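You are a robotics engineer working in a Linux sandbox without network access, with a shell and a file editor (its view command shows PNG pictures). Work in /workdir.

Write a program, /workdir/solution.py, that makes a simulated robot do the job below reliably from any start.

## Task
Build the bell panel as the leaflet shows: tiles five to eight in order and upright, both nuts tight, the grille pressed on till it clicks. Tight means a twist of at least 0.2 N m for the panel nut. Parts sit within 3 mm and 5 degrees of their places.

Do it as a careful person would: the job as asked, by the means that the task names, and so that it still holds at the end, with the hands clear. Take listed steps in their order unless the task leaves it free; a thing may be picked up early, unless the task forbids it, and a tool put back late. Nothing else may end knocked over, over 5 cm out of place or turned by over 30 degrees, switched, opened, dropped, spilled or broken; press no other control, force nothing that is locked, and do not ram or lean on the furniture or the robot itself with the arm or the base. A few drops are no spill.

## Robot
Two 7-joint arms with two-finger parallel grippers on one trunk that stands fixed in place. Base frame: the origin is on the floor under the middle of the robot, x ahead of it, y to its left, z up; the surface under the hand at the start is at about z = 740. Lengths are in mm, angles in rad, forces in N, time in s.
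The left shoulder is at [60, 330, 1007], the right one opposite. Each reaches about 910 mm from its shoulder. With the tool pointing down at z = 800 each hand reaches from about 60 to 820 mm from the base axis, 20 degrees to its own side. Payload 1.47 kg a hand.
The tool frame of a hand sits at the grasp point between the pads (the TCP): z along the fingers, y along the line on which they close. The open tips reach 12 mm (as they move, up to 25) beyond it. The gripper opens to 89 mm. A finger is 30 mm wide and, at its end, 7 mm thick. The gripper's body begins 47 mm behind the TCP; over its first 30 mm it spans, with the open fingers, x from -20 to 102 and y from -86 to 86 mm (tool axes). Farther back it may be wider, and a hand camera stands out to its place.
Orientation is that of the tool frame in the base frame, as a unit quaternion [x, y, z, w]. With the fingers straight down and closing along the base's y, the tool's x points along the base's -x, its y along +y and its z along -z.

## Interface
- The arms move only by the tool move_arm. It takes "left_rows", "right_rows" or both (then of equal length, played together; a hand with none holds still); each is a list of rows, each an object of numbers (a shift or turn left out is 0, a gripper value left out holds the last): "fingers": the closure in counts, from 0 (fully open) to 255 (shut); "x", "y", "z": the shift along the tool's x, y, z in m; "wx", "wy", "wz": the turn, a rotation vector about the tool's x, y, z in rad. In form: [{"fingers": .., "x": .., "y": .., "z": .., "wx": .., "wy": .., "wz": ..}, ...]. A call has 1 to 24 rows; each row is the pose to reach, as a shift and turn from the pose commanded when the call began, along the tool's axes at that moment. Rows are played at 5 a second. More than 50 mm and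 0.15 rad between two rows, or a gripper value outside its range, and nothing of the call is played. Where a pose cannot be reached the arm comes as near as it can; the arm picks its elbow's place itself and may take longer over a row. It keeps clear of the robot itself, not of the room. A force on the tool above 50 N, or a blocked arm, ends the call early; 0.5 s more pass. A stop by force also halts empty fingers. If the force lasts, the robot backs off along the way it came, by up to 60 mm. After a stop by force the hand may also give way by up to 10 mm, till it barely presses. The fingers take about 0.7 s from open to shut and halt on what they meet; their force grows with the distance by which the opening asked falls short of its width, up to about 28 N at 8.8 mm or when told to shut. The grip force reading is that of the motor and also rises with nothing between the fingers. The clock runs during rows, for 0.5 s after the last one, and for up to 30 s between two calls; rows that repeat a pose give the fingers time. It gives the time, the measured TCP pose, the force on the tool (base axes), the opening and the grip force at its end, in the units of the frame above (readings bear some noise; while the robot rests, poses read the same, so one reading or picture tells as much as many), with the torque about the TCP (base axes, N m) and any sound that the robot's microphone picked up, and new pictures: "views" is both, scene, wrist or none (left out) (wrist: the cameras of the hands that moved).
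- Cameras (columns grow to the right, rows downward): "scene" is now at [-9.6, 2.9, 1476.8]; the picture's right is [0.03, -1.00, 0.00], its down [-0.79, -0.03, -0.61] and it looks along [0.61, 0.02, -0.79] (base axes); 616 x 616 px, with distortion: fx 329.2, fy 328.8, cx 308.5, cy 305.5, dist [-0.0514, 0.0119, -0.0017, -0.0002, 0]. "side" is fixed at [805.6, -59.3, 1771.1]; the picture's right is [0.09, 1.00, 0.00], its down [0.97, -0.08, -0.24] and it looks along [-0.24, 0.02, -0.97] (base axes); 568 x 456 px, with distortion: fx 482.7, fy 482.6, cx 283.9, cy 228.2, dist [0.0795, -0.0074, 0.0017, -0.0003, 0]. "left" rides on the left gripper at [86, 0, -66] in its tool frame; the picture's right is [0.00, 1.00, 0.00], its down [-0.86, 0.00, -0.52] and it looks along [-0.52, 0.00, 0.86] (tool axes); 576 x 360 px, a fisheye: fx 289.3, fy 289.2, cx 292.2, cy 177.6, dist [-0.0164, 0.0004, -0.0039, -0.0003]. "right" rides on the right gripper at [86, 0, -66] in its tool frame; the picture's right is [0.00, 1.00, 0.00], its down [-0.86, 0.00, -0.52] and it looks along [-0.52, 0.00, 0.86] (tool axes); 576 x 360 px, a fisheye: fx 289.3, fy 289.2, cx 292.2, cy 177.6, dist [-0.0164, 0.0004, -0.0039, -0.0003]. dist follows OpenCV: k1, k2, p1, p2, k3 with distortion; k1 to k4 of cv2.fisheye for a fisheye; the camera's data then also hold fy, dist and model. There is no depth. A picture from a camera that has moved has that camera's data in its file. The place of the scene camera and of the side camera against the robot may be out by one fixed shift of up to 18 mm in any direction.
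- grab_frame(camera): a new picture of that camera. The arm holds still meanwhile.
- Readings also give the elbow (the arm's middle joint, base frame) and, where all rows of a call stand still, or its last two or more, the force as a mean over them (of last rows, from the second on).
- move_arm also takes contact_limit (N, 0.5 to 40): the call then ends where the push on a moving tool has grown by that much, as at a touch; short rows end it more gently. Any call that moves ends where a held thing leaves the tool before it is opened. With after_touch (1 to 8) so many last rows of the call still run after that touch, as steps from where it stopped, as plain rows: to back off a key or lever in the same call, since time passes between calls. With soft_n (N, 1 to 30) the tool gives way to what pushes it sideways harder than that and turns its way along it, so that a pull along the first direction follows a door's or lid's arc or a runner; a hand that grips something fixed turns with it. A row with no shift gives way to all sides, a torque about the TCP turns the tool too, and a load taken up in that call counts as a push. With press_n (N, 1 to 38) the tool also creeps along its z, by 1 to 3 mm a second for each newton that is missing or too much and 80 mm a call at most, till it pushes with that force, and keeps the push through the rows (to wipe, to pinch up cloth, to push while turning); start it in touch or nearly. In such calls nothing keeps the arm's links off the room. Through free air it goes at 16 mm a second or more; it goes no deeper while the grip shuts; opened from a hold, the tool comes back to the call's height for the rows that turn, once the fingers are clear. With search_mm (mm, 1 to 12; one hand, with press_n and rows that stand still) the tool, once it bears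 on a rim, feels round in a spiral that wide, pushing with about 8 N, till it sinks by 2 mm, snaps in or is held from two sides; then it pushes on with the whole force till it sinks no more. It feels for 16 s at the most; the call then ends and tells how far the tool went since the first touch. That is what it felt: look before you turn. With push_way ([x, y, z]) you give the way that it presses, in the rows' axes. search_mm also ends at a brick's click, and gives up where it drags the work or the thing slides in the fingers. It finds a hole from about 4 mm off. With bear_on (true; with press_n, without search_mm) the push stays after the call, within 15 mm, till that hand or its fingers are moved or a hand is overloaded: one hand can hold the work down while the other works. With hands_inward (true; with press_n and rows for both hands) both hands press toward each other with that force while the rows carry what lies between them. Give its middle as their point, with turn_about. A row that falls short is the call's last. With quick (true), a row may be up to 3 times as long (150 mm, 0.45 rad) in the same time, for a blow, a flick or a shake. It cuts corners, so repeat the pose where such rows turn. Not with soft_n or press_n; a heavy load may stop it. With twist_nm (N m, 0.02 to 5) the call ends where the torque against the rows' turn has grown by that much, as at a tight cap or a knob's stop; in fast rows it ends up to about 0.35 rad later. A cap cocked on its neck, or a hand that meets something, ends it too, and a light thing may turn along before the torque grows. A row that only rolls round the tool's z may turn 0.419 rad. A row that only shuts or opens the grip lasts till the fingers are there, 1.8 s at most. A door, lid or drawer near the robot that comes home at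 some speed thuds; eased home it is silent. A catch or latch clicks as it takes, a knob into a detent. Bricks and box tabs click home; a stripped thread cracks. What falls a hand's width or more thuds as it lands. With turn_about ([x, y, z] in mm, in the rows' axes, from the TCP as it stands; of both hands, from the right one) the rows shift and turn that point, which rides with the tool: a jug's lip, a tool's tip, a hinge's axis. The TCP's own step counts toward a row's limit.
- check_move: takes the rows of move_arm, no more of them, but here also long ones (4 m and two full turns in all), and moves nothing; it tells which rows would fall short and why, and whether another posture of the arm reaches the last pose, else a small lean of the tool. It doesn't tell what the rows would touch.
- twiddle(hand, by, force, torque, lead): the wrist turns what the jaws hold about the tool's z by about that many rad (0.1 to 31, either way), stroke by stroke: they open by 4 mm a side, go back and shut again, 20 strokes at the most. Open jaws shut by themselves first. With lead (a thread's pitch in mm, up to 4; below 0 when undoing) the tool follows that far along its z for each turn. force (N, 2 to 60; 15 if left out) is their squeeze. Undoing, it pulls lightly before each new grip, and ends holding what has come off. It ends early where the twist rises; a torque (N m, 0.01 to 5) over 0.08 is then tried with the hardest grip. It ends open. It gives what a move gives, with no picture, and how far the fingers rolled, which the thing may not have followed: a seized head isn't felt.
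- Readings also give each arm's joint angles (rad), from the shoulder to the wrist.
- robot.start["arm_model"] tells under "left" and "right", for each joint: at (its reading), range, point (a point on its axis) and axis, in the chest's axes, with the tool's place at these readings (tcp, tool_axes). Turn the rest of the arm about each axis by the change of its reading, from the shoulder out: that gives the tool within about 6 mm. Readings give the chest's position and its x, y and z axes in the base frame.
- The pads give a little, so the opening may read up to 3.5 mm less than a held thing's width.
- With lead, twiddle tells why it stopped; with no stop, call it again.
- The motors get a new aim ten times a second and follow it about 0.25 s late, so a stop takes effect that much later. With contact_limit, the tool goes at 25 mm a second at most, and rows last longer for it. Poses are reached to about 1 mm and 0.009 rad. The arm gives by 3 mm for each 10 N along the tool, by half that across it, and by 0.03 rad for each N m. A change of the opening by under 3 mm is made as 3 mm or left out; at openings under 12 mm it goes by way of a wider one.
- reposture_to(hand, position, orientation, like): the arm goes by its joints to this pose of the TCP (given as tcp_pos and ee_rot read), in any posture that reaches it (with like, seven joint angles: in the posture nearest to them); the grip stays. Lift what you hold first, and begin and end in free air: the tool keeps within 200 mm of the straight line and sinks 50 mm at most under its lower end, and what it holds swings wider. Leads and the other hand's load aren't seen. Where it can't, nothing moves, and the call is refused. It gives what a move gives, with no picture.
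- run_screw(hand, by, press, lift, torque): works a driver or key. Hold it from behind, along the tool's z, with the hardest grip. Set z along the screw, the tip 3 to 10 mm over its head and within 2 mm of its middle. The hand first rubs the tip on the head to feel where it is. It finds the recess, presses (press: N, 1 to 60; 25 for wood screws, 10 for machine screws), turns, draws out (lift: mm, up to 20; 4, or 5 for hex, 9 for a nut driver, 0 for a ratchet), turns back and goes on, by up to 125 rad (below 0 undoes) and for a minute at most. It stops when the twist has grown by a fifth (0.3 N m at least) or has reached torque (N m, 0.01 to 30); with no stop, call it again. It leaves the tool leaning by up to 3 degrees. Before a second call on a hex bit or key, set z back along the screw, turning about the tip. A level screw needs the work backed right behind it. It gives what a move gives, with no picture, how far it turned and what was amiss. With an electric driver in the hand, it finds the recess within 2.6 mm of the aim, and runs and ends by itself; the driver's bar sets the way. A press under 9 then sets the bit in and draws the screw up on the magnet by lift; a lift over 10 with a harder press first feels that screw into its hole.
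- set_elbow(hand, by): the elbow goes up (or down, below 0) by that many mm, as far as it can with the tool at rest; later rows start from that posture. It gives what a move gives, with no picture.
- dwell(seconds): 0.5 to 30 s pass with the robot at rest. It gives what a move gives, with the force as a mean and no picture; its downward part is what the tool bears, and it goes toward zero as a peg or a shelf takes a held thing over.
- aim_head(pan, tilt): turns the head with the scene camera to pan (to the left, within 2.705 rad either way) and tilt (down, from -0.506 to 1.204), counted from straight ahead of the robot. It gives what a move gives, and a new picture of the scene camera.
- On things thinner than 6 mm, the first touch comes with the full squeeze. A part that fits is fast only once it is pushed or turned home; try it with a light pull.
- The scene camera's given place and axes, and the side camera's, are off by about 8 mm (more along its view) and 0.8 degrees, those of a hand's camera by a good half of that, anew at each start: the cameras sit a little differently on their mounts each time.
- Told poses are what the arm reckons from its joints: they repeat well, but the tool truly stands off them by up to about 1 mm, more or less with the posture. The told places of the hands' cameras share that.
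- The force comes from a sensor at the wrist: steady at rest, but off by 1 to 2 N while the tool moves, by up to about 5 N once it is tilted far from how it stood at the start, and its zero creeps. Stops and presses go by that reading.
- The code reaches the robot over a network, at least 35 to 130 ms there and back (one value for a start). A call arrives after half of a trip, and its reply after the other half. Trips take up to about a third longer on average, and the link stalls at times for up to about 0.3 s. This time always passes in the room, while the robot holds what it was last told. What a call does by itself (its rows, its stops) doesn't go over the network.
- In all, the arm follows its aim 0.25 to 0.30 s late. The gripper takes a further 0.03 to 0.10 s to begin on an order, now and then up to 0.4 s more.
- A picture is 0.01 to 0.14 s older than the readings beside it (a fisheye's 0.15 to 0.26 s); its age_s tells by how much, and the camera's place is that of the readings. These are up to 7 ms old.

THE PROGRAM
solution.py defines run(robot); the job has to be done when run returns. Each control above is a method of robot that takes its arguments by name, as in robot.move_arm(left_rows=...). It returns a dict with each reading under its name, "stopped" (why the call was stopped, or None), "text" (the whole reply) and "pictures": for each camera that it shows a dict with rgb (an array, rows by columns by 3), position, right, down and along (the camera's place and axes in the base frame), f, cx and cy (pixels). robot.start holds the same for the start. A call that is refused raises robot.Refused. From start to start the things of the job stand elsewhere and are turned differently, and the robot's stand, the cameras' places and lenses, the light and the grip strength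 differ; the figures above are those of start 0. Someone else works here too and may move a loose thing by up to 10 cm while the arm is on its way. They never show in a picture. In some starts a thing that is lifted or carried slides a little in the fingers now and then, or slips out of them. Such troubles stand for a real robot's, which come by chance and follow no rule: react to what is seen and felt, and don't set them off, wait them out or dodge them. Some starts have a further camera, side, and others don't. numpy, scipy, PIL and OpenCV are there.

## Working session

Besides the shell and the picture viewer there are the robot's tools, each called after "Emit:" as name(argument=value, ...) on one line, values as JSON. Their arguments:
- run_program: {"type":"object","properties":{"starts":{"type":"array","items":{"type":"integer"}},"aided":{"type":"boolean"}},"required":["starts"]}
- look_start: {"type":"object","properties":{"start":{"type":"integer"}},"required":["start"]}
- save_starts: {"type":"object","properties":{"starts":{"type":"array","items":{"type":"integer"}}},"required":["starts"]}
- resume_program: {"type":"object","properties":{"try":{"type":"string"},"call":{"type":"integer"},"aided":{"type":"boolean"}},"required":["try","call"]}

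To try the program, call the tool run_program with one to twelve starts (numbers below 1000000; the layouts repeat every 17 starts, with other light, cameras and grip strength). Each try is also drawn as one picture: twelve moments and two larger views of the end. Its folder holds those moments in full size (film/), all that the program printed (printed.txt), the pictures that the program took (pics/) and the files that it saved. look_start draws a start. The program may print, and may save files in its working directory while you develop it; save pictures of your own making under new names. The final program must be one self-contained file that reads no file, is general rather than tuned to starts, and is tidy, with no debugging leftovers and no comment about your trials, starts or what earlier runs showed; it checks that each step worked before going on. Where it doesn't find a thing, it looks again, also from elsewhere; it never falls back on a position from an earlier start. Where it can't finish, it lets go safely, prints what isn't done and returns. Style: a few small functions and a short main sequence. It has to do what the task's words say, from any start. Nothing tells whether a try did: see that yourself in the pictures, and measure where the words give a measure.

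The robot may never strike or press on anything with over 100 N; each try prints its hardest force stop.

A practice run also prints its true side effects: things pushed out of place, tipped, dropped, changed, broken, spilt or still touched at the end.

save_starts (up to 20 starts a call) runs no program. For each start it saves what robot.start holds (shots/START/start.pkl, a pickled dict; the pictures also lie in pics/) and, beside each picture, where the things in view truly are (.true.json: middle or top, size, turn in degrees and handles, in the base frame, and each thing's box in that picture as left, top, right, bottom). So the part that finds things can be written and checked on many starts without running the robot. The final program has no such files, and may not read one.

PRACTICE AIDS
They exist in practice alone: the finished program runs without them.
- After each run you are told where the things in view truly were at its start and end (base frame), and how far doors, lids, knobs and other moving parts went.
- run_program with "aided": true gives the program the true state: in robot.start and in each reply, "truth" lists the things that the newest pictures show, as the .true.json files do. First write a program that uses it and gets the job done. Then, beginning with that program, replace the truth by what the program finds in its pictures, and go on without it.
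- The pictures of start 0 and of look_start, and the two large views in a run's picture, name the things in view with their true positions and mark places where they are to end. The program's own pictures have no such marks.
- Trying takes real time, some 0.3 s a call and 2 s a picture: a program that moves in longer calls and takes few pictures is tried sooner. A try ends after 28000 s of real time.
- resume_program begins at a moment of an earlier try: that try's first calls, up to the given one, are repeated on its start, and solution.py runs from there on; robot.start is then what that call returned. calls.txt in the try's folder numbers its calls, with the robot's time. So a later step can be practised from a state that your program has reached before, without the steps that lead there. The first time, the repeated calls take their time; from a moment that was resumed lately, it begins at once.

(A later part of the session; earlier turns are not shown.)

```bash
        close = look_round(bench, bench.case[:3, 3], 860, arm)
        if len(views) < 4 or len(close) < 3:
            raise Stuck("the bench cannot be looked over")
        bench.case = arm.case = calibrate(arm.camera, views, close, bench.case)
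        bench.board, seen = bench.case @ on_board, seen + views + close
        for _ in range(3):
            bench.board = refine(seen, SHAPES["board"], bench.board, FLAT, bench.covers()[1:], reach=8)
        bare = apply(bench.board, grid(range(-140, 141, 10), np.r_[-330:-160:10, 170:340:10], [0]))
        colours = [v.rgb[v.index(v.project(bare))][v.open[v.index(v.project(bare))] > 0] for v in views]
        arm.camera.white = np.float32(np.median(np.vstack(colours), axis=0) / (0.6, 0.5, 0.43))
    bench.plate = bench.board @ PLATE_ON_BOARD
    find_plate(bench, seen)
    take_stock(bench, seen, bench.board[:3, 3], (230, 470), panel_too=False)


def find_plate(bench, views):
    """Finds the face plate where it lay, or else round about there."""
    shape, spot = SHAPES["plate"], bench.plate[:3, 3]
    views = best_views(views, spot) or views
    if not views:
        return Fit([], "plate", bench.plate)
    frame = scan(views, shape, [bench.plate @ turned(Z, way) for way in (-4, 0, 4)], 15)[0]
    fit = Fit(views, "plate", refine(views, shape, frame, FLAT if tilt(frame) < 0.1 else FREE))
    if fit.edges < 0.6:
        fit = max(fit, locate(bench, views, "plate", spot, 130), key=lambda fit: fit.edges)
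    if fit.edges > 0.45:
        bench.plate = fit.pose
    return fit


def ground_to_search(bench, views, middle, half, on_panel):
    """A grid of points round a spot, and for each view which of them it shows where a part could lie."""
    xs, ys = (np.arange(m - h, m + h, 2.0) for m, h in zip(middle, half))
    level = CASE + 10 if on_panel else BOARD + 8
    points, masks = grid(xs, ys, [level]).reshape(len(xs), len(ys), 3), []
    panel = [] if on_panel else [(bench.case, CASE), (bench.case, BOARD + 6), (bench.plate, bench.plate[2, 3])]
    for eye in (view.pose[:3, 3] for view in views):
        front, back, *over = (apply(inv(frame), eye + (points - eye) * (z - eye[2]) / (level - eye[2]))[..., :2]
                              for frame, z in [(bench.board, TABLE), (bench.board, level)] + panel)
        free = [front[..., 0] > TABLE_FRONT, back[..., 0] < LEAFLET + 10 + 70 * on_panel]
        masks.append(np.all(free + [(np.abs(p) > (140, 53)).any(2) for p in over], axis=0).astype(np.float32))
    return points, masks


def take_stock(bench, views, middle, half, panel_too=True):
    """Notes the loose parts that the views show round a spot, in place of those known there before."""
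    bench.loose = [part for part in bench.loose if (np.abs(part.place - middle)[:2] > half).any()]
    found = [striking_spots(views, *ground_to_search(bench, views, middle, half, on_panel))
             for on_panel in range(1 + panel_too)]
    for kind, count in PARTS.items():
        wanted, doubtful = count - sum(thing.kind == kind for thing in bench.fitted + bench.loose), []
        for spot in sum(([s for s in spots[kind] if not bench.taken(s, 0)][:wanted + 10] for spots in found), []):
            if wanted > 0 and not bench.taken(spot, 0):
                fit = locate(bench, best_views(views, spot), kind, spot, max(16, SHAPES[kind].corners.max()))
                if fit.quality > SURE and bench.new(fit, 4):
                    bench.loose.append(fit)
                    wanted -= 1
                elif fit.quality > POSSIBLE:
                    doubtful.append(fit)
        for fit in sorted(doubtful, key=lambda f: -f.quality):
            if wanted > 0 and bench.new(fit, 4):
                bench.loose.append(fit)
                wanted -= 1


def turn_up(bench, kind, views, middle, half):
    """Gives one by one what the views show round a spot that may be a part of this kind."""
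    for _ in range(4) if views else ():
        take_stock(bench, views, middle, half)
        if not bench.known(kind, middle):
            return
        yield bench.known(kind, middle)


def candidates(bench, kind, near):
    """Gives one by one what may be a part of this kind: what is known, what lies near that, then all the rest."""
    if known := bench.known(kind, near):
        near = known.place
        yield known
        yield from turn_up(bench, kind, look_round(bench, near, 900), near, (130, 130))
    for stations, height in ((FEW_STATIONS, 950), (MANY_STATIONS, 900), (MANY_STATIONS, 860)):
        for arm in bench.nearest_arms(near):
            middle = apply(bench.board, 230 * arm.sign * Y)
            yield from turn_up(bench, kind, overview(arm, stations, height), middle, (250, 280))


def lamp_pose(bench, lamp):
    """The lamp's ends look alike: its top is the upper one, or the one that fell away from the board's edge."""
    outward = apply(inv(bench.board), lamp.place) / (160, 350, 1e9)
    outward = bench.board[:3, :3] @ np.where(np.abs(outward) > 0.97, np.sign(outward), 0)
    return max(flips(lamp.pose), key=lambda frame: frame[:3, 2] @ (outward + 2 * Z))


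def inspect_plate(bench):
    """Finds the face plate and measures it from close by."""
    for height in (870, 980, 870, 920, 870):
        spot = bench.plate[:3, 3]
        plate = find_plate(bench, look_round(bench, spot, height))
        if plate.edges > 0.5 and height < 900 and norm(plate.place - spot) < 70:
            return plate
    raise Stuck("the plate was not found")


def inspect(bench, step):
    """Finds a loose part for this step and measures it from close by."""
    bench.ruled_out, found = list(bench.hopeless), []
    for seen in candidates(bench, step.kind, bench.seat(step)):
        bench.forget(seen)
        views = look_round(bench, seen.place, max(832, seen.place[2] + 68))
        for radius, leaning in ((14, False), (36, False), (24, True)):
            part = locate(bench, views, step.kind, seen.place, radius, leaning)
            found += [part] if part.quality > POSSIBLE and bench.new(part, 0) else []
            if part in found and part.quality > SURE:
                break
        if any(part.quality > LIKELY for part in found):
            break
        bench.ruled_out += [seen] if seen.quality else []
    if not found:
        raise Stuck(f"no {step.name} was found within reach")
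    part = max(found, key=lambda fit: fit.quality)
    if part.kind == "lamp":
        part.pose = lamp_pose(bench, part)
    bench.loose.append(part)
    return part


def follow_case(bench):
    """Looks whether the case still stands where it did, and follows it if it doesn't."""
    arm = bench.nearest_arms(bench.case[:3, 3])[0]
    kind, was = ("plate", arm.case @ PLATE_STEP.seat) if PLATE_STEP in bench.fitted else ("case", arm.case)
    if views := look_round(bench, was[:3, 3], 890):
        frame = scan(views, SHAPES[kind], [was @ turned(Z, way) for way in range(-21, 22, 3)], 110)[0]
        fit = Fit(views, kind, refine(views, SHAPES[kind], frame, FLAT, reach=8))
        if fit.edges > max(0.5, Fit(views, kind, was).edges + 0.1):
            for holder in (bench, *bench.arms):
                holder.case = fit.pose @ inv(was) @ holder.case


def seated(bench, views, step):
    """Whether the views, or failing them a look from all sides, show the step's part in its seat."""
    covers = bench.covers() + [(SHAPES[s.kind], bench.case @ s.seat) for s in bench.fitted if s is not step]
    for again in (False, True):
        views = look_round(bench, bench.seat(step), 850) if again else views
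        frame = refine(views, SHAPES[step.kind], bench.case @ step.seat, IN_SEAT, covers) if views else np.eye(4)
        if Fit(views, step.kind, frame, covers).edges > 0.35 and norm(frame[:3, 3] - bench.seat(step)) < 3:
            if step.kind not in TILES or np.argmax([digit_evidence(views, step.kind, f) for f in flips(frame)]) == 0:
                return True
    return False


# ---------------------------------------------------------------- ways to hold a part

GRIP_DEPTH = {"button": 10, "nut": 8.5, "grille": 7.5, "plate": 9.5}
ROOM_TO_PICK, ROOM_TO_LEAVE, LEAST_ROOM = 13, 7, 6


def top_holds(kind):
    """Tool poses, in the part's frame, that hold it squarely by its top; each with the width held."""
    shape = SHAPES[kind]
    grip = np.array([0, -6 if kind == "plate" else 0, shape.corners[:, 2].max() - GRIP_DEPTH.get(kind, 7)])
    for way in range(0, 360, 15 if shape.round else 90):
        hold = turned(Z, way) @ turned(Y, 180)
        width = round(2 * shape.depth(grip[None] + Z, hold[None, :3, 1])[0])
        yield pose(grip + tip_reach(width) * Z) @ hold, width


def closing_lines(part):
    """The level directions in which fingers can close on a part."""
    lines, axis = [line for line in part.pose[:3, :3].T if abs(line[2]) < 0.5], part.pose[:3, 2]
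    if SHAPES[part.kind].round and 5 < tilt(part.pose) < 175:
        lines = [unit(np.cross(Z, axis))] + [line for line in lines if abs(line @ axis) > 0.9]
    elif SHAPES[part.kind].round:
        lines = [(part.pose @ turned(Z, way))[:3, 0] for way in range(0, 180, 30)]
    return lines + [-line for line in lines]


def as_it_lies(part):
    return resting(part.kind, pose(turn=part.pose[:3, :3]))


def endings(part, line):
    """The attitudes in which a part that is held across this line can be left, each with a cost."""
    shape, across = SHAPES[part.kind], line @ part.pose[:3, :3]
    if abs(across[2]) > 0.5:
        return [(as_it_lies(part), 25)]
    lean = np.degrees(np.arctan2(np.cross(Z, part.pose[:3, 2]) @ line, part.pose[2, 2]))
    foot = shape.depth(np.array([[0, 0, shape.corners[:, 2].min() + 0.1]]), np.cross(Z, across)[None])[0]
    safe = 0.5 * np.degrees(np.arctan2(foot, -shape.corners[:, 2].min()))
    ends = [(0, 0)]
    if abs(lean) > 45:
        ends += [(left, left / 12) for left in (6, 12, 18) if left < safe] + [(90, 20)]
    if abs(lean) > 135:
        ends += [(102, 21), (180, 24)]
    return [(resting(part.kind, turned(across, np.sign(lean) * end)), cost) for end, cost in ends]


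def flank_of(shape, across):
    """Points of a shape's middle plane over which fingers closing this way can meet it, and half its width there."""
    plane = np.array([X, Y] if abs(across[2]) > 0.5 else [np.cross(Z, across), Z])
    flank = grid(np.arange(-28, 29), np.arange(-13, 13) + 0.5) @ plane
    half = np.minimum(*(shape.depth(flank, np.tile(way, (len(flank), 1))) for way in (across, -across)))
    return flank[half > 0.6 * half.max()], half[half > 0.6 * half.max()]


def side_holds(part, heights, room):
    """Holds at any pitch that let a part be picked up and then set down standing, or failing that lying.

    Gives for each its cost, the tool's pose in the part's frame, the width held and the attitude to end in."""
    shape, inward = SHAPES[part.kind], inv(part.pose)[:3, :3]
    shifts = grid(np.arange(-12, 13, 2.0), [0], np.arange(-8, 13, 1.0))
    for line in closing_lines(part):
        (flank, half), ends = flank_of(shape, inward @ line), endings(part, line)
        by_ends, plumb = abs((inward @ line)[2]) > 0.5, unit(line * line[2] - Z)
        for pitch in range(-35, 66, 10 if by_ends else 5) if len(half) else ():
            turn = inward @ np.array([np.cross(line, plumb), line, plumb]).T @ turned(Y, pitch)[:3, :3]
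            spots = flank @ turn - shifts[:, None]
            inside = np.minimum(15 - np.abs(spots[..., 0]), -spots[..., 2])
            widths = np.where(inside > -1.5, half, 0).max(1)
            touch = (inside > 0.5) & (half > widths[:, None] - 0.02)
            firm = np.sqrt(touch.sum(1)) * (1 if shape.round and not by_ends else 0.3) - 0.03 * norm(shifts, axis=1)
            for width in np.unique(np.round(2 * widths[firm > 1.7])):
                places = (shifts - tip_reach(width) * Z) @ turn.T
                hand = hand_points(round(width + room)) @ turn.T + places[:, None]
                free = (headroom(heights, apply(part.pose, hand)).min(1) > 1.5) & (np.round(2 * widths) == width)
                for attitude, cost in ends:
                    score = np.minimum(firm, 3.2) * (free & ((hand @ attitude[2, :3]).min(1) + attitude[2, 3] > 1.5))
                    if score.max() > 1.7:
                        best = (score + 0.01 * firm).argmax()
                        slant = (pitch / 60) ** 2 + ((180 - tilt(attitude @ pose(turn=turn))) / 60) ** 2
                        yield cost + slant - score[best], pose(places[best], turn), width, attitude


def rough_holds(part):
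    """Holds from straight above, in any direction, that only serve to get a part out of a tight spot."""
    corners = apply(part.pose, SHAPES[part.kind].corners)
    for way, aside, depth in grid(range(0, 360, 15), (0, -13, 13), (9, 5)):
        tool = pointing_down((*part.place[:2], corners[:, 2].max() - depth + tip_reach(20)), way) @ pose(aside * X)
        width = round(2 * np.abs(apply(inv(tool), corners)[:, 1]).max())
        yield width / 5 + abs(aside) / 13 - depth / 4, inv(part.pose) @ tool, width, as_it_lies(part)


# ---------------------------------------------------------------- planning a grasp

class Carry:
    """One grasp: an arm takes a step's part, and carries it to a seat or else leaves it in an attitude."""

    def __init__(self, arm, part, step, hold, width, room, seat=None, attitude=None, rough=False):
        self.arm, self.part, self.step, self.hold, self.width, self.room = arm, part, step, hold, width, room
        self.seat, self.rough = seat, rough
        self.attitude = resting(part.kind, np.eye(4)) if attitude is None else attitude

    def held(self):
        return len(self.arm.load) > 0 and abs(self.arm.opening - self.width + 0.5) < 2.5

    def above(self, tool):
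        return hovering(tool, self.width, self.arm.load)


def plan_fitting(bench, part, step, room):
    """The best way to carry a part straight to its seat; None if there is none."""
    if tilt(part.pose) > (3 if part.kind == "nut" else 40):
        return None
    heights, plans, seating = bench.heights(without=part), [(1e6, None)], {}
    for arm, (hold, width) in itertools.product(bench.arms, top_holds(part.kind)):
        tool = part.pose @ hold
        taking = pose_cost(arm, tool, width + room, heights) if abs(tool[2, 1]) < 0.35 else np.inf
        for seat in step.seats() if taking < np.inf else ():
            key, seat = (arm, round(heading(seat @ hold)) % 360, width), arm.case @ seat
            if key not in seating:
                seating[key] = pose_cost(arm, seat @ hold, width + ROOM_TO_LEAVE, heights)
            swing = norm(rotvec(seat @ inv(part.pose)))
            reach = norm((seat[:3, 3] - arm.shoulder)[:2]) + norm((part.place - arm.shoulder)[:2])
            cost = taking + seating[key] + 5 * abs(tool[2, 1]) + width / 10 + swing / 10 + reach / 500
            plans.append((cost, Carry(arm, part, step, hold, width, room, seat)))
    return min(plans, key=lambda plan: plan[0])[1]


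def free_spots(bench, part, step, heights):
    """Bare spots on the board that the arm nearest the part's seat reaches well, the handiest first."""
    seat = bench.seat(step)
    spots = apply(bench.board, grid(range(-120, 121, 30), range(-310, 311, 31), [0]))
    room = cv2.distanceTransform((heights < BOARD + 2).astype(np.uint8), cv2.DIST_L2, 5)
    room = room[spots[:, 1].astype(int) + 800, spots[:, 0].astype(int)] - SHAPES[part.kind].corners.max()
    reach = norm((spots - bench.nearest_arms(seat)[0].shoulder)[:, :2], axis=1)
    order = np.argsort(norm(spots - part.place, axis=1) + norm(spots - seat, axis=1) - 6 * np.minimum(room, 55))
    return [spots[i] for i in order if room[i] > 22 and 280 < reach[i] < 660]


def set_downs(carry, heights):
    """Poses on free spots in which a held part can be left, and righted further if it lies; the handiest first."""
    bench, part, attitude = carry.arm.bench, carry.part, carry.attitude
    if part.kind == "plate":
        yield bench.board @ PLATE_ON_BOARD
        return
    lying, righting = tilt(attitude) > 45, []
    if lying:
        holds = side_holds(Fit([], part.kind, pose((500, 0, BOARD)) @ attitude), 0 * heights + BOARD, ROOM_TO_PICK)
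        righting = sorted((h for h in holds if tilt(h[3]) < tilt(attitude) - 44), key=lambda h: h[0])[:10]
    for spot in free_spots(bench, part, carry.step, heights)[:24]:
        frames = [pose(spot) @ turned(Z, way) @ attitude for way in range(0, 360, 30)]
        costs = [pose_cost(carry.arm, frame @ carry.hold, carry.width + ROOM_TO_PICK, heights)
                 + 0.2 * norm(rotvec(frame @ inv(part.pose))) for frame in frames]
        for frame in (frames[i] for i in np.argsort(costs) if costs[i] < 3.5):
            if not lying or any(pose_cost(arm, frame @ hold, width + ROOM_TO_PICK, heights) < 2
                                for arm in bench.arms for _, hold, width, _ in righting):
                yield frame


def plan_shifting(bench, part, step, room, rough=False):
    """The best way not yet tried to stand a part up on a free spot, or to bring it nearer to that."""
    heights, plans = bench.heights(without=part), []
    holds = rough_holds(part) if rough else side_holds(part, heights, room)
    for (cost, hold, width, attitude), arm in itertools.product(holds, bench.arms):
        cost += norm(part.place - arm.shoulder) / 300 + pose_cost(arm, part.pose @ hold, width + room, heights)
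        plans += [(cost, Carry(arm, part, step, hold, width, room, None, attitude, rough))] if cost < np.inf else []
    carries = (carry for _, carry in sorted(plans, key=lambda plan: plan[0])
               if next(set_downs(carry, heights), None) is not None)
    return [None, *itertools.islice(carries, bench.misses + 1)][-1]


def plan(bench, part, step):
    """The next grasp for a part, less and less exacting as grasps miss; None if there is none."""
    if step is PLATE_STEP:
        return plan_fitting(bench, part, step, ROOM_TO_PICK) or plan_fitting(bench, part, step, LEAST_ROOM)
    for room in (ROOM_TO_PICK, LEAST_ROOM) if bench.misses < 4 else ():
        if carry := bench.misses < 2 and plan_fitting(bench, part, step, room) or plan_shifting(bench, part, step, room):
            return carry
    return plan_shifting(bench, part, step, LEAST_ROOM, rough=True)


# ---------------------------------------------------------------- handling

def let_go(arm, opening):
    arm.grip(opening)
    arm.load = NOTHING
    arm.move(hovering(arm.aim, arm.opening))


def pick(carry):
    """Takes the part and lifts it; tells whether it is then in the hand."""
    arm, tool, opening = carry.arm, carry.part.pose @ carry.hold, carry.width + carry.room
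    rest(arm.other)
    arm.grip(opening)
    if not travel(arm, hovering(tool, arm.opening)):
        return False
    if arm.feel(tool) < 2:
        carry.hold = carry.hold @ pose(apply(inv(tool), arm.tool[:3, 3]) * (1, 0, 1))
        arm.load = apply(inv(carry.hold), SHAPES[carry.part.kind].corners)
        arm.grip(0)
        carry.width = max(arm.opening, 8) if carry.rough else carry.width
        if carry.held() and arm.feel(raised(arm.aim, 14), limit=6) > -3:
            arm.move(carry.above(arm.aim), pace=20)
            if carry.held():
                arm.bench.forget(carry.part)
                return True
    let_go(arm, max(opening, arm.opening + ROOM_TO_LEAVE))
    return False


def leave(carry, room=None):
    """Notes the part as lying under the hand, opens the fingers by so much if at all, and takes the hand away."""
    arm, frame = carry.arm, carry.arm.tool @ inv(carry.hold)
    frame[2, 3] = min(frame[2, 3], CASE + 12)
    if carry.step is PLATE_STEP:
        arm.bench.plate = frame
    else:
        arm.bench.loose.append(Fit([], carry.part.kind, frame))
    let_go(arm, carry.width + room if room else arm.opening)


def set_down(carry):
    """Leaves the held part on a free spot of the board."""
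    arm = carry.arm
    for frame in set_downs(carry, arm.bench.heights(without=carry.part)):
        tool = frame @ carry.hold
        there = travel(arm, carry.above(tool))
        if not carry.held():
            return leave(carry)
        if there and arm.feel(raised(tool, -2), limit=3) < (16 if carry.rough else 9):
            return leave(carry, ROOM_TO_PICK)
        arm.move(carry.above(arm.aim))
    raise Stuck(f"there is no room to set the {carry.step.name} down")


def aim(carry):
    """Corrects the hold by a picture that shows both the held part and what takes it; gives the tool's goal."""
    arm, kind, seat, view = carry.arm, carry.part.kind, carry.seat, carry.arm.look()
    frame, give = arm.tool @ inv(carry.hold), IN_GRIP[:5] + (0.05 if kind == "plate" else IN_GRIP[5],)
    seen = refine([view], SHAPES[kind], frame, give, axes=arm.tool[:3, :3], reach=8)
    if Fit([view], kind, seen).edges > max(0.5, Fit([view], kind, frame).edges + 0.1):
        frame, carry.hold = seen, inv(seen) @ arm.tool
    if kind not in ("plate", "nut"):
        taker, base = ("plate", arm.case @ PLATE_STEP.seat) if kind == "grille" else ("case", arm.case)
        covers = [(SHAPES[s.kind], arm.case @ s.seat) for s in arm.bench.fitted if s is not PLATE_STEP]
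        covers.append((SHAPES[kind], frame))
        seen = refine([view], SHAPES[taker], base, LEVEL, covers)
        if Fit([view], taker, seen, covers).edges > 0.5:
            seat = raised(seen, (base - seen)[2, 3]) @ inv(base) @ seat
    return seat @ carry.hold


def insert(carry):
    """Lowers the held part into its seat, feeling for the hole if need be; tells whether it is in."""
    arm, step = carry.arm, carry.step
    for _ in range(3):
        if not travel(arm, carry.above(carry.seat @ carry.hold)) or not carry.held():
            return False
        tool = aim(carry)
        arm.move(raised(tool, step.entry + 5), pace=10, contact_limit=4)
        left = arm.feel(raised(tool, -3), limit=6) - 3
        if left > step.slack and carry.held():
            arm.play([{"z": 0.0}] * 4, press_n=8, search_mm=4)
            left = arm.tool[2, 3] - tool[2, 3]
        if left < step.slack:
            return carry.held()
        arm.move(carry.above(arm.tool), pace=15)
    return False


def tighten(arm, seat):
    """Runs a nut down its stud, setting the fingers to it anew every two strokes; tells whether it is tight."""
    stops = 0
    for _ in range(16):
        if abs(arm.opening - 37) > 3:
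            arm.grip(37)
        arm.feel(pointing_down(seat + (2 + tip_reach(26)) * Z, heading(arm.aim) + 180), limit=8)
        arm.note(arm.robot.twiddle(hand=arm.side, by=5.2, force=15, torque=0.3, lead=1.0))
        stops = stops + 1 if "torque" in arm.stopped else 0
        if stops == 2:
            return True
    return False


def press_home(arm, seat):
    """Presses the grille with the finger tips till it clicks; tells whether it did."""
    arm.grip(18)
    arm.feel(pointing_down(seat + (3 + tip_reach(18)) * Z, heading(arm.aim) + 180))
    for force in (18, 28, 38):
        if not arm.clicked:
            arm.play([{"z": 0.0}] * 8, press_n=force)
    return arm.clicked


def finish(arm, step):
    """Makes fast the part under the hand, which is in its seat; tells whether it then sits as it should."""
    make_fast = {"nut": tighten, "grille": press_home}.get(step.kind)
    fast = not make_fast or make_fast(arm, (arm.case @ step.seat)[:3, 3])
    arm.move(raised(hovering(arm.aim, arm.opening), 10))
    arm.grip(OPEN)
    return fast and seated(arm.bench, [arm.look()], step)


def fit(carry):
    """Puts the held part in its place and makes it fast; tells whether that worked."""
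    carry.arm.clicked = False
    if insert(carry):
        leave(carry, ROOM_TO_LEAVE)
        if finish(carry.arm, carry.step):
            return True
    elif carry.held():
        set_down(carry)
    else:
        leave(carry)
    follow_case(carry.arm.bench)
    return False


# ---------------------------------------------------------------- the job

def attempt(bench, step):
    """Brings a step as far on as one grasp can; tells whether the step is done."""
    part = inspect_plate(bench) if step is PLATE_STEP else inspect(bench, step)
    if step.met_by(inv(bench.case) @ part.pose):
        return finish(bench.nearest_arms(part.place)[0], step)
    carry = plan(bench, part, step)
    if not carry and step is PLATE_STEP:
        raise Stuck("no hand can get hold of the plate")
    if not carry or step is not PLATE_STEP and bench.misses > (5 if part.quality > SURE else 2):
        bench.forget(part)
        bench.misses, bench.hopeless = 0, bench.hopeless + [part]
        return False
    bench.misses = 0 if pick(carry) else bench.misses + 1
    if not bench.misses and carry.seat is None:
        set_down(carry)
    return not bench.misses and carry.seat is not None and fit(carry)


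def ready_for_plate(bench):
    """Looks over the pockets before the plate covers them; what is out of its seat counts as loose again."""
    if norm((bench.plate - bench.case)[:2, 3]) > 120:
        views = look_round(bench, bench.case[:3, 3], 870)
        for step in [step for step in POCKETS if not seated(bench, views, step)]:
            bench.fitted.remove(step)
            bench.loose.append(Fit([], step.kind, bench.case @ step.seat))
    return bench.steps_left()[0] is PLATE_STEP


def do_step(bench, step):
    """Does one step of the leaflet, looking again and trying again where something goes wrong."""
    bench.misses, bench.hopeless = 0, []
    for _ in range(16):
        if step is PLATE_STEP and not ready_for_plate(bench):
            return
        if attempt(bench, step):
            bench.forget(bench.known(step.kind, bench.seat(step)))
            bench.fitted.append(step)
            return
    raise Stuck(f"the {step.name} would not go into its place")


def clear_hands(bench):
    """Lets down whatever is still held and takes both hands away."""
    for arm in bench.arms:
        if len(arm.load):
            arm.feel(raised(arm.aim, -100), limit=3)
            let_go(arm, arm.opening + ROOM_TO_LEAVE)
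    for arm in bench.arms if bench.board is not None else ():
        rest(arm)


def run(robot):
    bench = Bench(robot)
    try:
        find_bench(bench)
        survey(bench)
        for _ in range(2 * len(STEPS)):
            if bench.steps_left():
                do_step(bench, bench.steps_left()[0])
    except Exception as reason:
        print("Stopped:", reason)
    clear_hands(bench)
    left = [step.name for step in bench.steps_left()]
    print("Not fitted: " + ", ".join(left) if left else "The bell panel is built.")
''')

# ---- the steps come before the bench
rep('''# ---------------------------------------------------------------- the bench

''','''# ---------------------------------------------------------------- the leaflet's steps and the bench

class Step:
    """A part and its seat in the case's frame. It meets its hole entry mm above the seat; within slack it is in."""

    def __init__(self, kind, seat, entry=12, slack=5):
        self.kind, self.seat, self.entry, self.slack = kind, pose(seat), entry, slack
        self.name = "tile " + kind if kind in TILES else kind

    def seats(self):
        """The poses in the case's frame that count as seated."""
        step = 15 if SHAPES[self.kind].round else 180 if self.kind == "lamp" else 360
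        return [self.seat @ turned(Z, way) for way in range(0, 360, step)]

    def met_by(self, frame):
        """Whether a part at this pose in the case's frame is in its seat, or only needs making fast."""
        off = (frame - self.seat)[:3, 3]
        return (norm(off[:2]) < 3 and -3 < off[2] < (self.slack + 2 if self.kind in ("nut", "grille") else 2.5)
                and min(norm(rotvec(inv(seat) @ frame)) for seat in self.seats()) < 0.2)


POCKETS = ([Step("speaker", (0, -6, -1)), Step("lamp", (0, 36, -0.5))]
           + [Step(digit, (x, 20, -0.5)) for digit, x in zip(TILES, TILE_X)]
           + [Step("button", (x, -22, 1)) for x in TILE_X])
PLATE_STEP = Step("plate", (0, 0, 4), entry=21, slack=3)
STEPS = (POCKETS + [PLATE_STEP] + [Step("nut", (x, 0, 10.5), entry=17, slack=9.5) for x in STUD_X]
         + [Step("grille", (0, -6, 14), entry=8, slack=4)])
''')
rep('TILES, TILE_X = ("5", "6", "7", "8"), (-90, -52, 52, 90)','TILES, TILE_X, STUD_X = ("5", "6", "7", "8"), (-90, -52, 52, 90), (-122, 122)')
rep('IN_GRIP = (1, 0.1, 1, 0.003, 0.05, 0.003)\n','IN_GRIP = (1, 0.1, 1, 0.003, 0.05, 0.003)\nIN_SEAT = (1, 1, 1, 0.01, 0.01, 0.03)\n')
rep('self.resting, self.heard, self.load = Camera(), None, None, "", NOTHING','self.resting, self.clicked, self.load = Camera(), None, None, False, NOTHING')
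rep('''        self.heard += str(reply.get("heard") or "")
''','''        self.clicked |= any(sound in str(reply.get("heard")) for sound in ("snap", "click"))
''')
rep('def resting(kind, attitude, spot, level):','def resting(kind, attitude, spot=(0, 0), level=0):')
rep('def locate(views, kind, spot, radius, bench):','def locate(bench, views, kind, spot, radius, leaning=False):')
rep('for attitude in attitudes(kind) for level in levels]','for attitude in attitudes(kind, leaning) for level in levels]')
between('def attitudes(kind):','def resting(','''def attitudes(kind, leaning):
    """The ways in which a part can rest on the flat, or else lean on something, each at several headings."""
    if kind == "plate":
        return ([turned(Z, way) for way in range(0, 360, 8)]
                + [turned(Z, way) @ turned(X, lean) for way in range(-106, -73, 8) for lean in (-26, -13, 13, 26)])
    if not SHAPES[kind].round:
        leans = [turned(axis, lean) for axis in (X, Y) for lean in ((25, 45, 65) if leaning else (90,))]
        leans += [] if leaning else [turned(X, 0)]
        return [turned(Z, way) @ lean for lean in leans for way in range(0, 360 if leaning else 180, 15)]
    if leaning:
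        return [turned(Z, way) @ turned(X, lean) for lean in (22, 45, 68, 115, 138, 160) for way in range(0, 360, 24)]
    leans = {"button": (97,), "nut": (33, 90), "speaker": (15, 30, 90), "grille": (12, 24, 90)}[kind]
    return [turned(X, 0), turned(X, 180)] + [turned(Z, way) @ turned(X, lean) for lean in leans
                                             for way in range(0, 360, 20 if lean > 45 else 30)]


''')
save()
EOF
python3 /tmp/edit1.py; python3 -c "import ast;ast.parse(open('/workdir/dev/bell.py').read())"; awk 'length>120{print FILENAME": "FNR": "$0}' dev/bell.py; python3 -m pyflakes dev/bell.py 2>&1 | head; grep -n "left the tool" runs/01[58]*/log.txt | cut -c1-140
```

```text
dev/bell.py: 113:                         skin += [(*(left + v * (right - left)), *normal, share, PAINTS.index(top if top and normal[2] > 0.99 else paint)) for v in spots]
dev/bell.py: 190:     "speaker": Shape(("black", [ring(-11, 18.8), ring(-9.5, 20), ring(11, 20)]), top="metal", marks=[(ring(11, 16.6), 1)]),
dev/bell.py: 197:                  marks=[(ring(6.5, 13.5), 1), (ring(6.5, 2.6), 1), (ring(-6.5, 2.8), -1)] * 2, dabs=[("hole", 6.5, 1), ("hole", -6.5, -1)]),
dev/bell.py: 202:                    + [(ring(0, 14.2, 11.2, (x, 20)), 1) for x in TILE_X] + [(ring(0, 9, at=(x, -22)), 1) for x in TILE_X]),
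dev/bell.py: 205:                   + [(ring(0, 13.6, 10.6, (x, 20)), 1) for x in TILE_X] + [(ring(0, 10.6, at=(x, -22)), 1) for x in TILE_X]),
dev/bell.py: 254:         return local[..., :2] * (angle / radius)[..., None] * np.float32([p["f"], p["fy"]]) + np.float32([p["cx"], p["cy"]])
dev/bell.py: 258:         return (pixels[..., 1] + 0.5).astype(int).clip(0, height - 1), (pixels[..., 0] + 0.5).astype(int).clip(0, width - 1)
dev/bell.py: 400:                 painted += [np.bincount(paints, areas * share, len(PAINTS)) for share in (view.paints()[(paints, *index)] / 100, 1)]
dev/bell.py: 449:     face = apply(frame, grid(np.arange(9, -9.7, -0.4), np.arange(-8, 8.1, 0.4), [11.5])[:, (1, 0, 2)]).reshape(47, 41, 3)
dev/bell.py: 453:         weight = max(0, unit(view.pose[:3, 3] - face[23, 20]) @ frame[:3, 2] - 0.15) * view.open[view.index(pixels)].min()
dev/bell.py: 473:     frames = [frame for frame in scan(views, shape, frames, radius, covers) if bench.buried(kind, frame) < 0.3] or frames
dev/bell.py: 499:         odd = np.max([np.minimum(*(norm(cv2.morphologyEx(flat, way, np.ones(line)), axis=2) for line in ((1, 45), (45, 1))))
dev/bell.py: 508:         score = cv2.GaussianBlur((total[own].sum(0) / weights).astype(np.float32), (0, 0), SHAPES[kind].corners.max() / 4)
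dev/bell.py: 528:     finger = np.vstack([grid(across, (half, half + 4, half + 7.5), (tip,)), grid(across, (half, half + 12), (tip - 9, tip - 22)),
dev/bell.py: 531:     box = np.vstack([grid(np.linspace(-23, 25, 5), wide * body, (-44, -77)), grid(np.linspace(25, 105, 8), 40 * body, (-44, -77, -100))])
dev/bell.py: 614:             self.play([dict(zip(("x", "y", "z", "wx", "wy", "wz"), (way * s).tolist())) for s in shares], goal, **options)
dev/bell.py: 1210:         if carry := bench.misses < 2 and plan_fitting(bench, part, step, room) or plan_shifting(bench, part, step, room):
python3.13: No module named pyflakes
runs/015_start36/log.txt:948:  .645 t1509 move l [540.3  30.9 824. ] o0.0 F[ 0.1 -0.1 -0.1] j7 0.0 j3 0.0 {'contact_limit': 6} STOP stopped 
runs/015_start36/log.txt:1067:  .728 t1680 repo l [536.1  22.2 847.9] o0.0 F[0.6 0.4 0.3] j7 0.3 j3 0.0  STOP stopped (left hand): the held 
runs/015_start38/log.txt:277:  .189 t374 move r [327.  157.4 835.6] o0.0 F[-0.8 -0.8 -0.6] j7 -2.4 j3 0.1  STOP stopped in row 3 (right hand
runs/015_start38/log.txt:443:  .303 t582 move l [510.5 222.1 850.8] o0.0 F[-0.1  0.1 -0.1] j7 -2.2 j3 0.0  STOP stopped in row 4 (left hand)
runs/015_start38/log.txt:628:  .422 t818 repo r [480.6 -50.2 840.2] o0.0 F[-1.1 -1.   0.5] j7 0.6 j3 0.0  STOP stopped (right hand): the hel
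runs/015_start39/log.txt:104:  .71 t146 repo r [ 666.  -191.5  825. ] o0.0 F[-0.7 -0.9 -1.2] j7 1.0 j3 -0.1  STOP stopped (right hand): the 
runs/015_start39/log.txt:800:  .538 t1307 move r [632.4  51.5 823. ] o18.1 F[0.5 0.2 1.2] j7 -1.8 j3 0.1 {'press_n': 28} STOP stopped in row
runs/015_start42/log.txt:785:  .541 t1158 move l [639.8 182.  847.7] o0.0 F[-0.1 -0.3  0.4] j7 0.4 j3 0.0  STOP stopped in row 2 (left hand)
runs/015_start42/log.txt:817:  .565 t1193 move l [634.9 172.1 842.8] o0.0 F[ 0.1 -0.5  0.4] j7 -1.8 j3 0.0  STOP stopped in row 2 (left hand
runs/015_start42/log.txt:887:  .614 t1294 move l [638.9 177.4 850.5] o0.0 F[-0.2 -0.7  0.2] j7 0.4 j3 0.0  STOP stopped in row 2 (left hand)
runs/015_start42/log.txt:910:  .631 t1325 move l [639.9 182.  846.8] o0.0 F[ 0.  -0.7  0.3] j7 0.4 j3 -0.0  STOP stopped in row 2 (left hand
runs/015_start42/log.txt:940:  .653 t1369 move l [641.2 267.9 842.6] o0.0 F[-0.4 -0.5  0.4] j7 1.7 j3 -0.0 {'contact_limit': 3} STOP stopped
runs/015_start50/log.txt:247:  .172 t323 repo l [548.1 163.9 873.4] o0.0 F[ 0.  -2.6 -1.1] j7 -0.2 j3 0.0  STOP stopped (left hand): the hel
runs/015_start50/log.txt:322:  .225 t432 move r [ 668.8 -220.3  850.9] o0.0 F[-0.5 -0.3 -0.4] j7 0.7 j3 -0.0  STOP stopped in row 4 (right h
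runs/018_start54/log.txt:816:  .538 t1536 move r [528.7 -50.2 833.5] o19.1 F[ 0.4  0.5 -0.5] j7 2.2 j3 -0.0  STOP stopped in row 2 (right ha
runs/018_start57/log.txt:1091:  .728 t1946 move l [579.1 148.3 835. ] o17.9 F[ 1.  -0.2  0.4] j7 -0.7 j3 0.0  STOP stopped in row 2 (left ha
runs/018_start58/log.txt:729:  .481 t1296 move r [579.3   0.3 824.8] o18.6 F[ 0.7 -0.9 -0.5] j7 2.1 j3 -0.0  STOP stopped in row 2 (right ha
runs/018_start60/log.txt:545:  .351 t664 move l [379.  150.6 840. ] o21.2 F[ 0.1 -0.5 -0.9] j7 0.5 j3 0.0  STOP stopped in row 3 (left hand)
runs/018_start61/log.txt:783:  .515 t1346 move l [478.8  49.5 824.6] o17.9 F[ 0.2 -0.2  0.4] j7 0.6 j3 0.0  STOP stopped in row 2 (left hand
```

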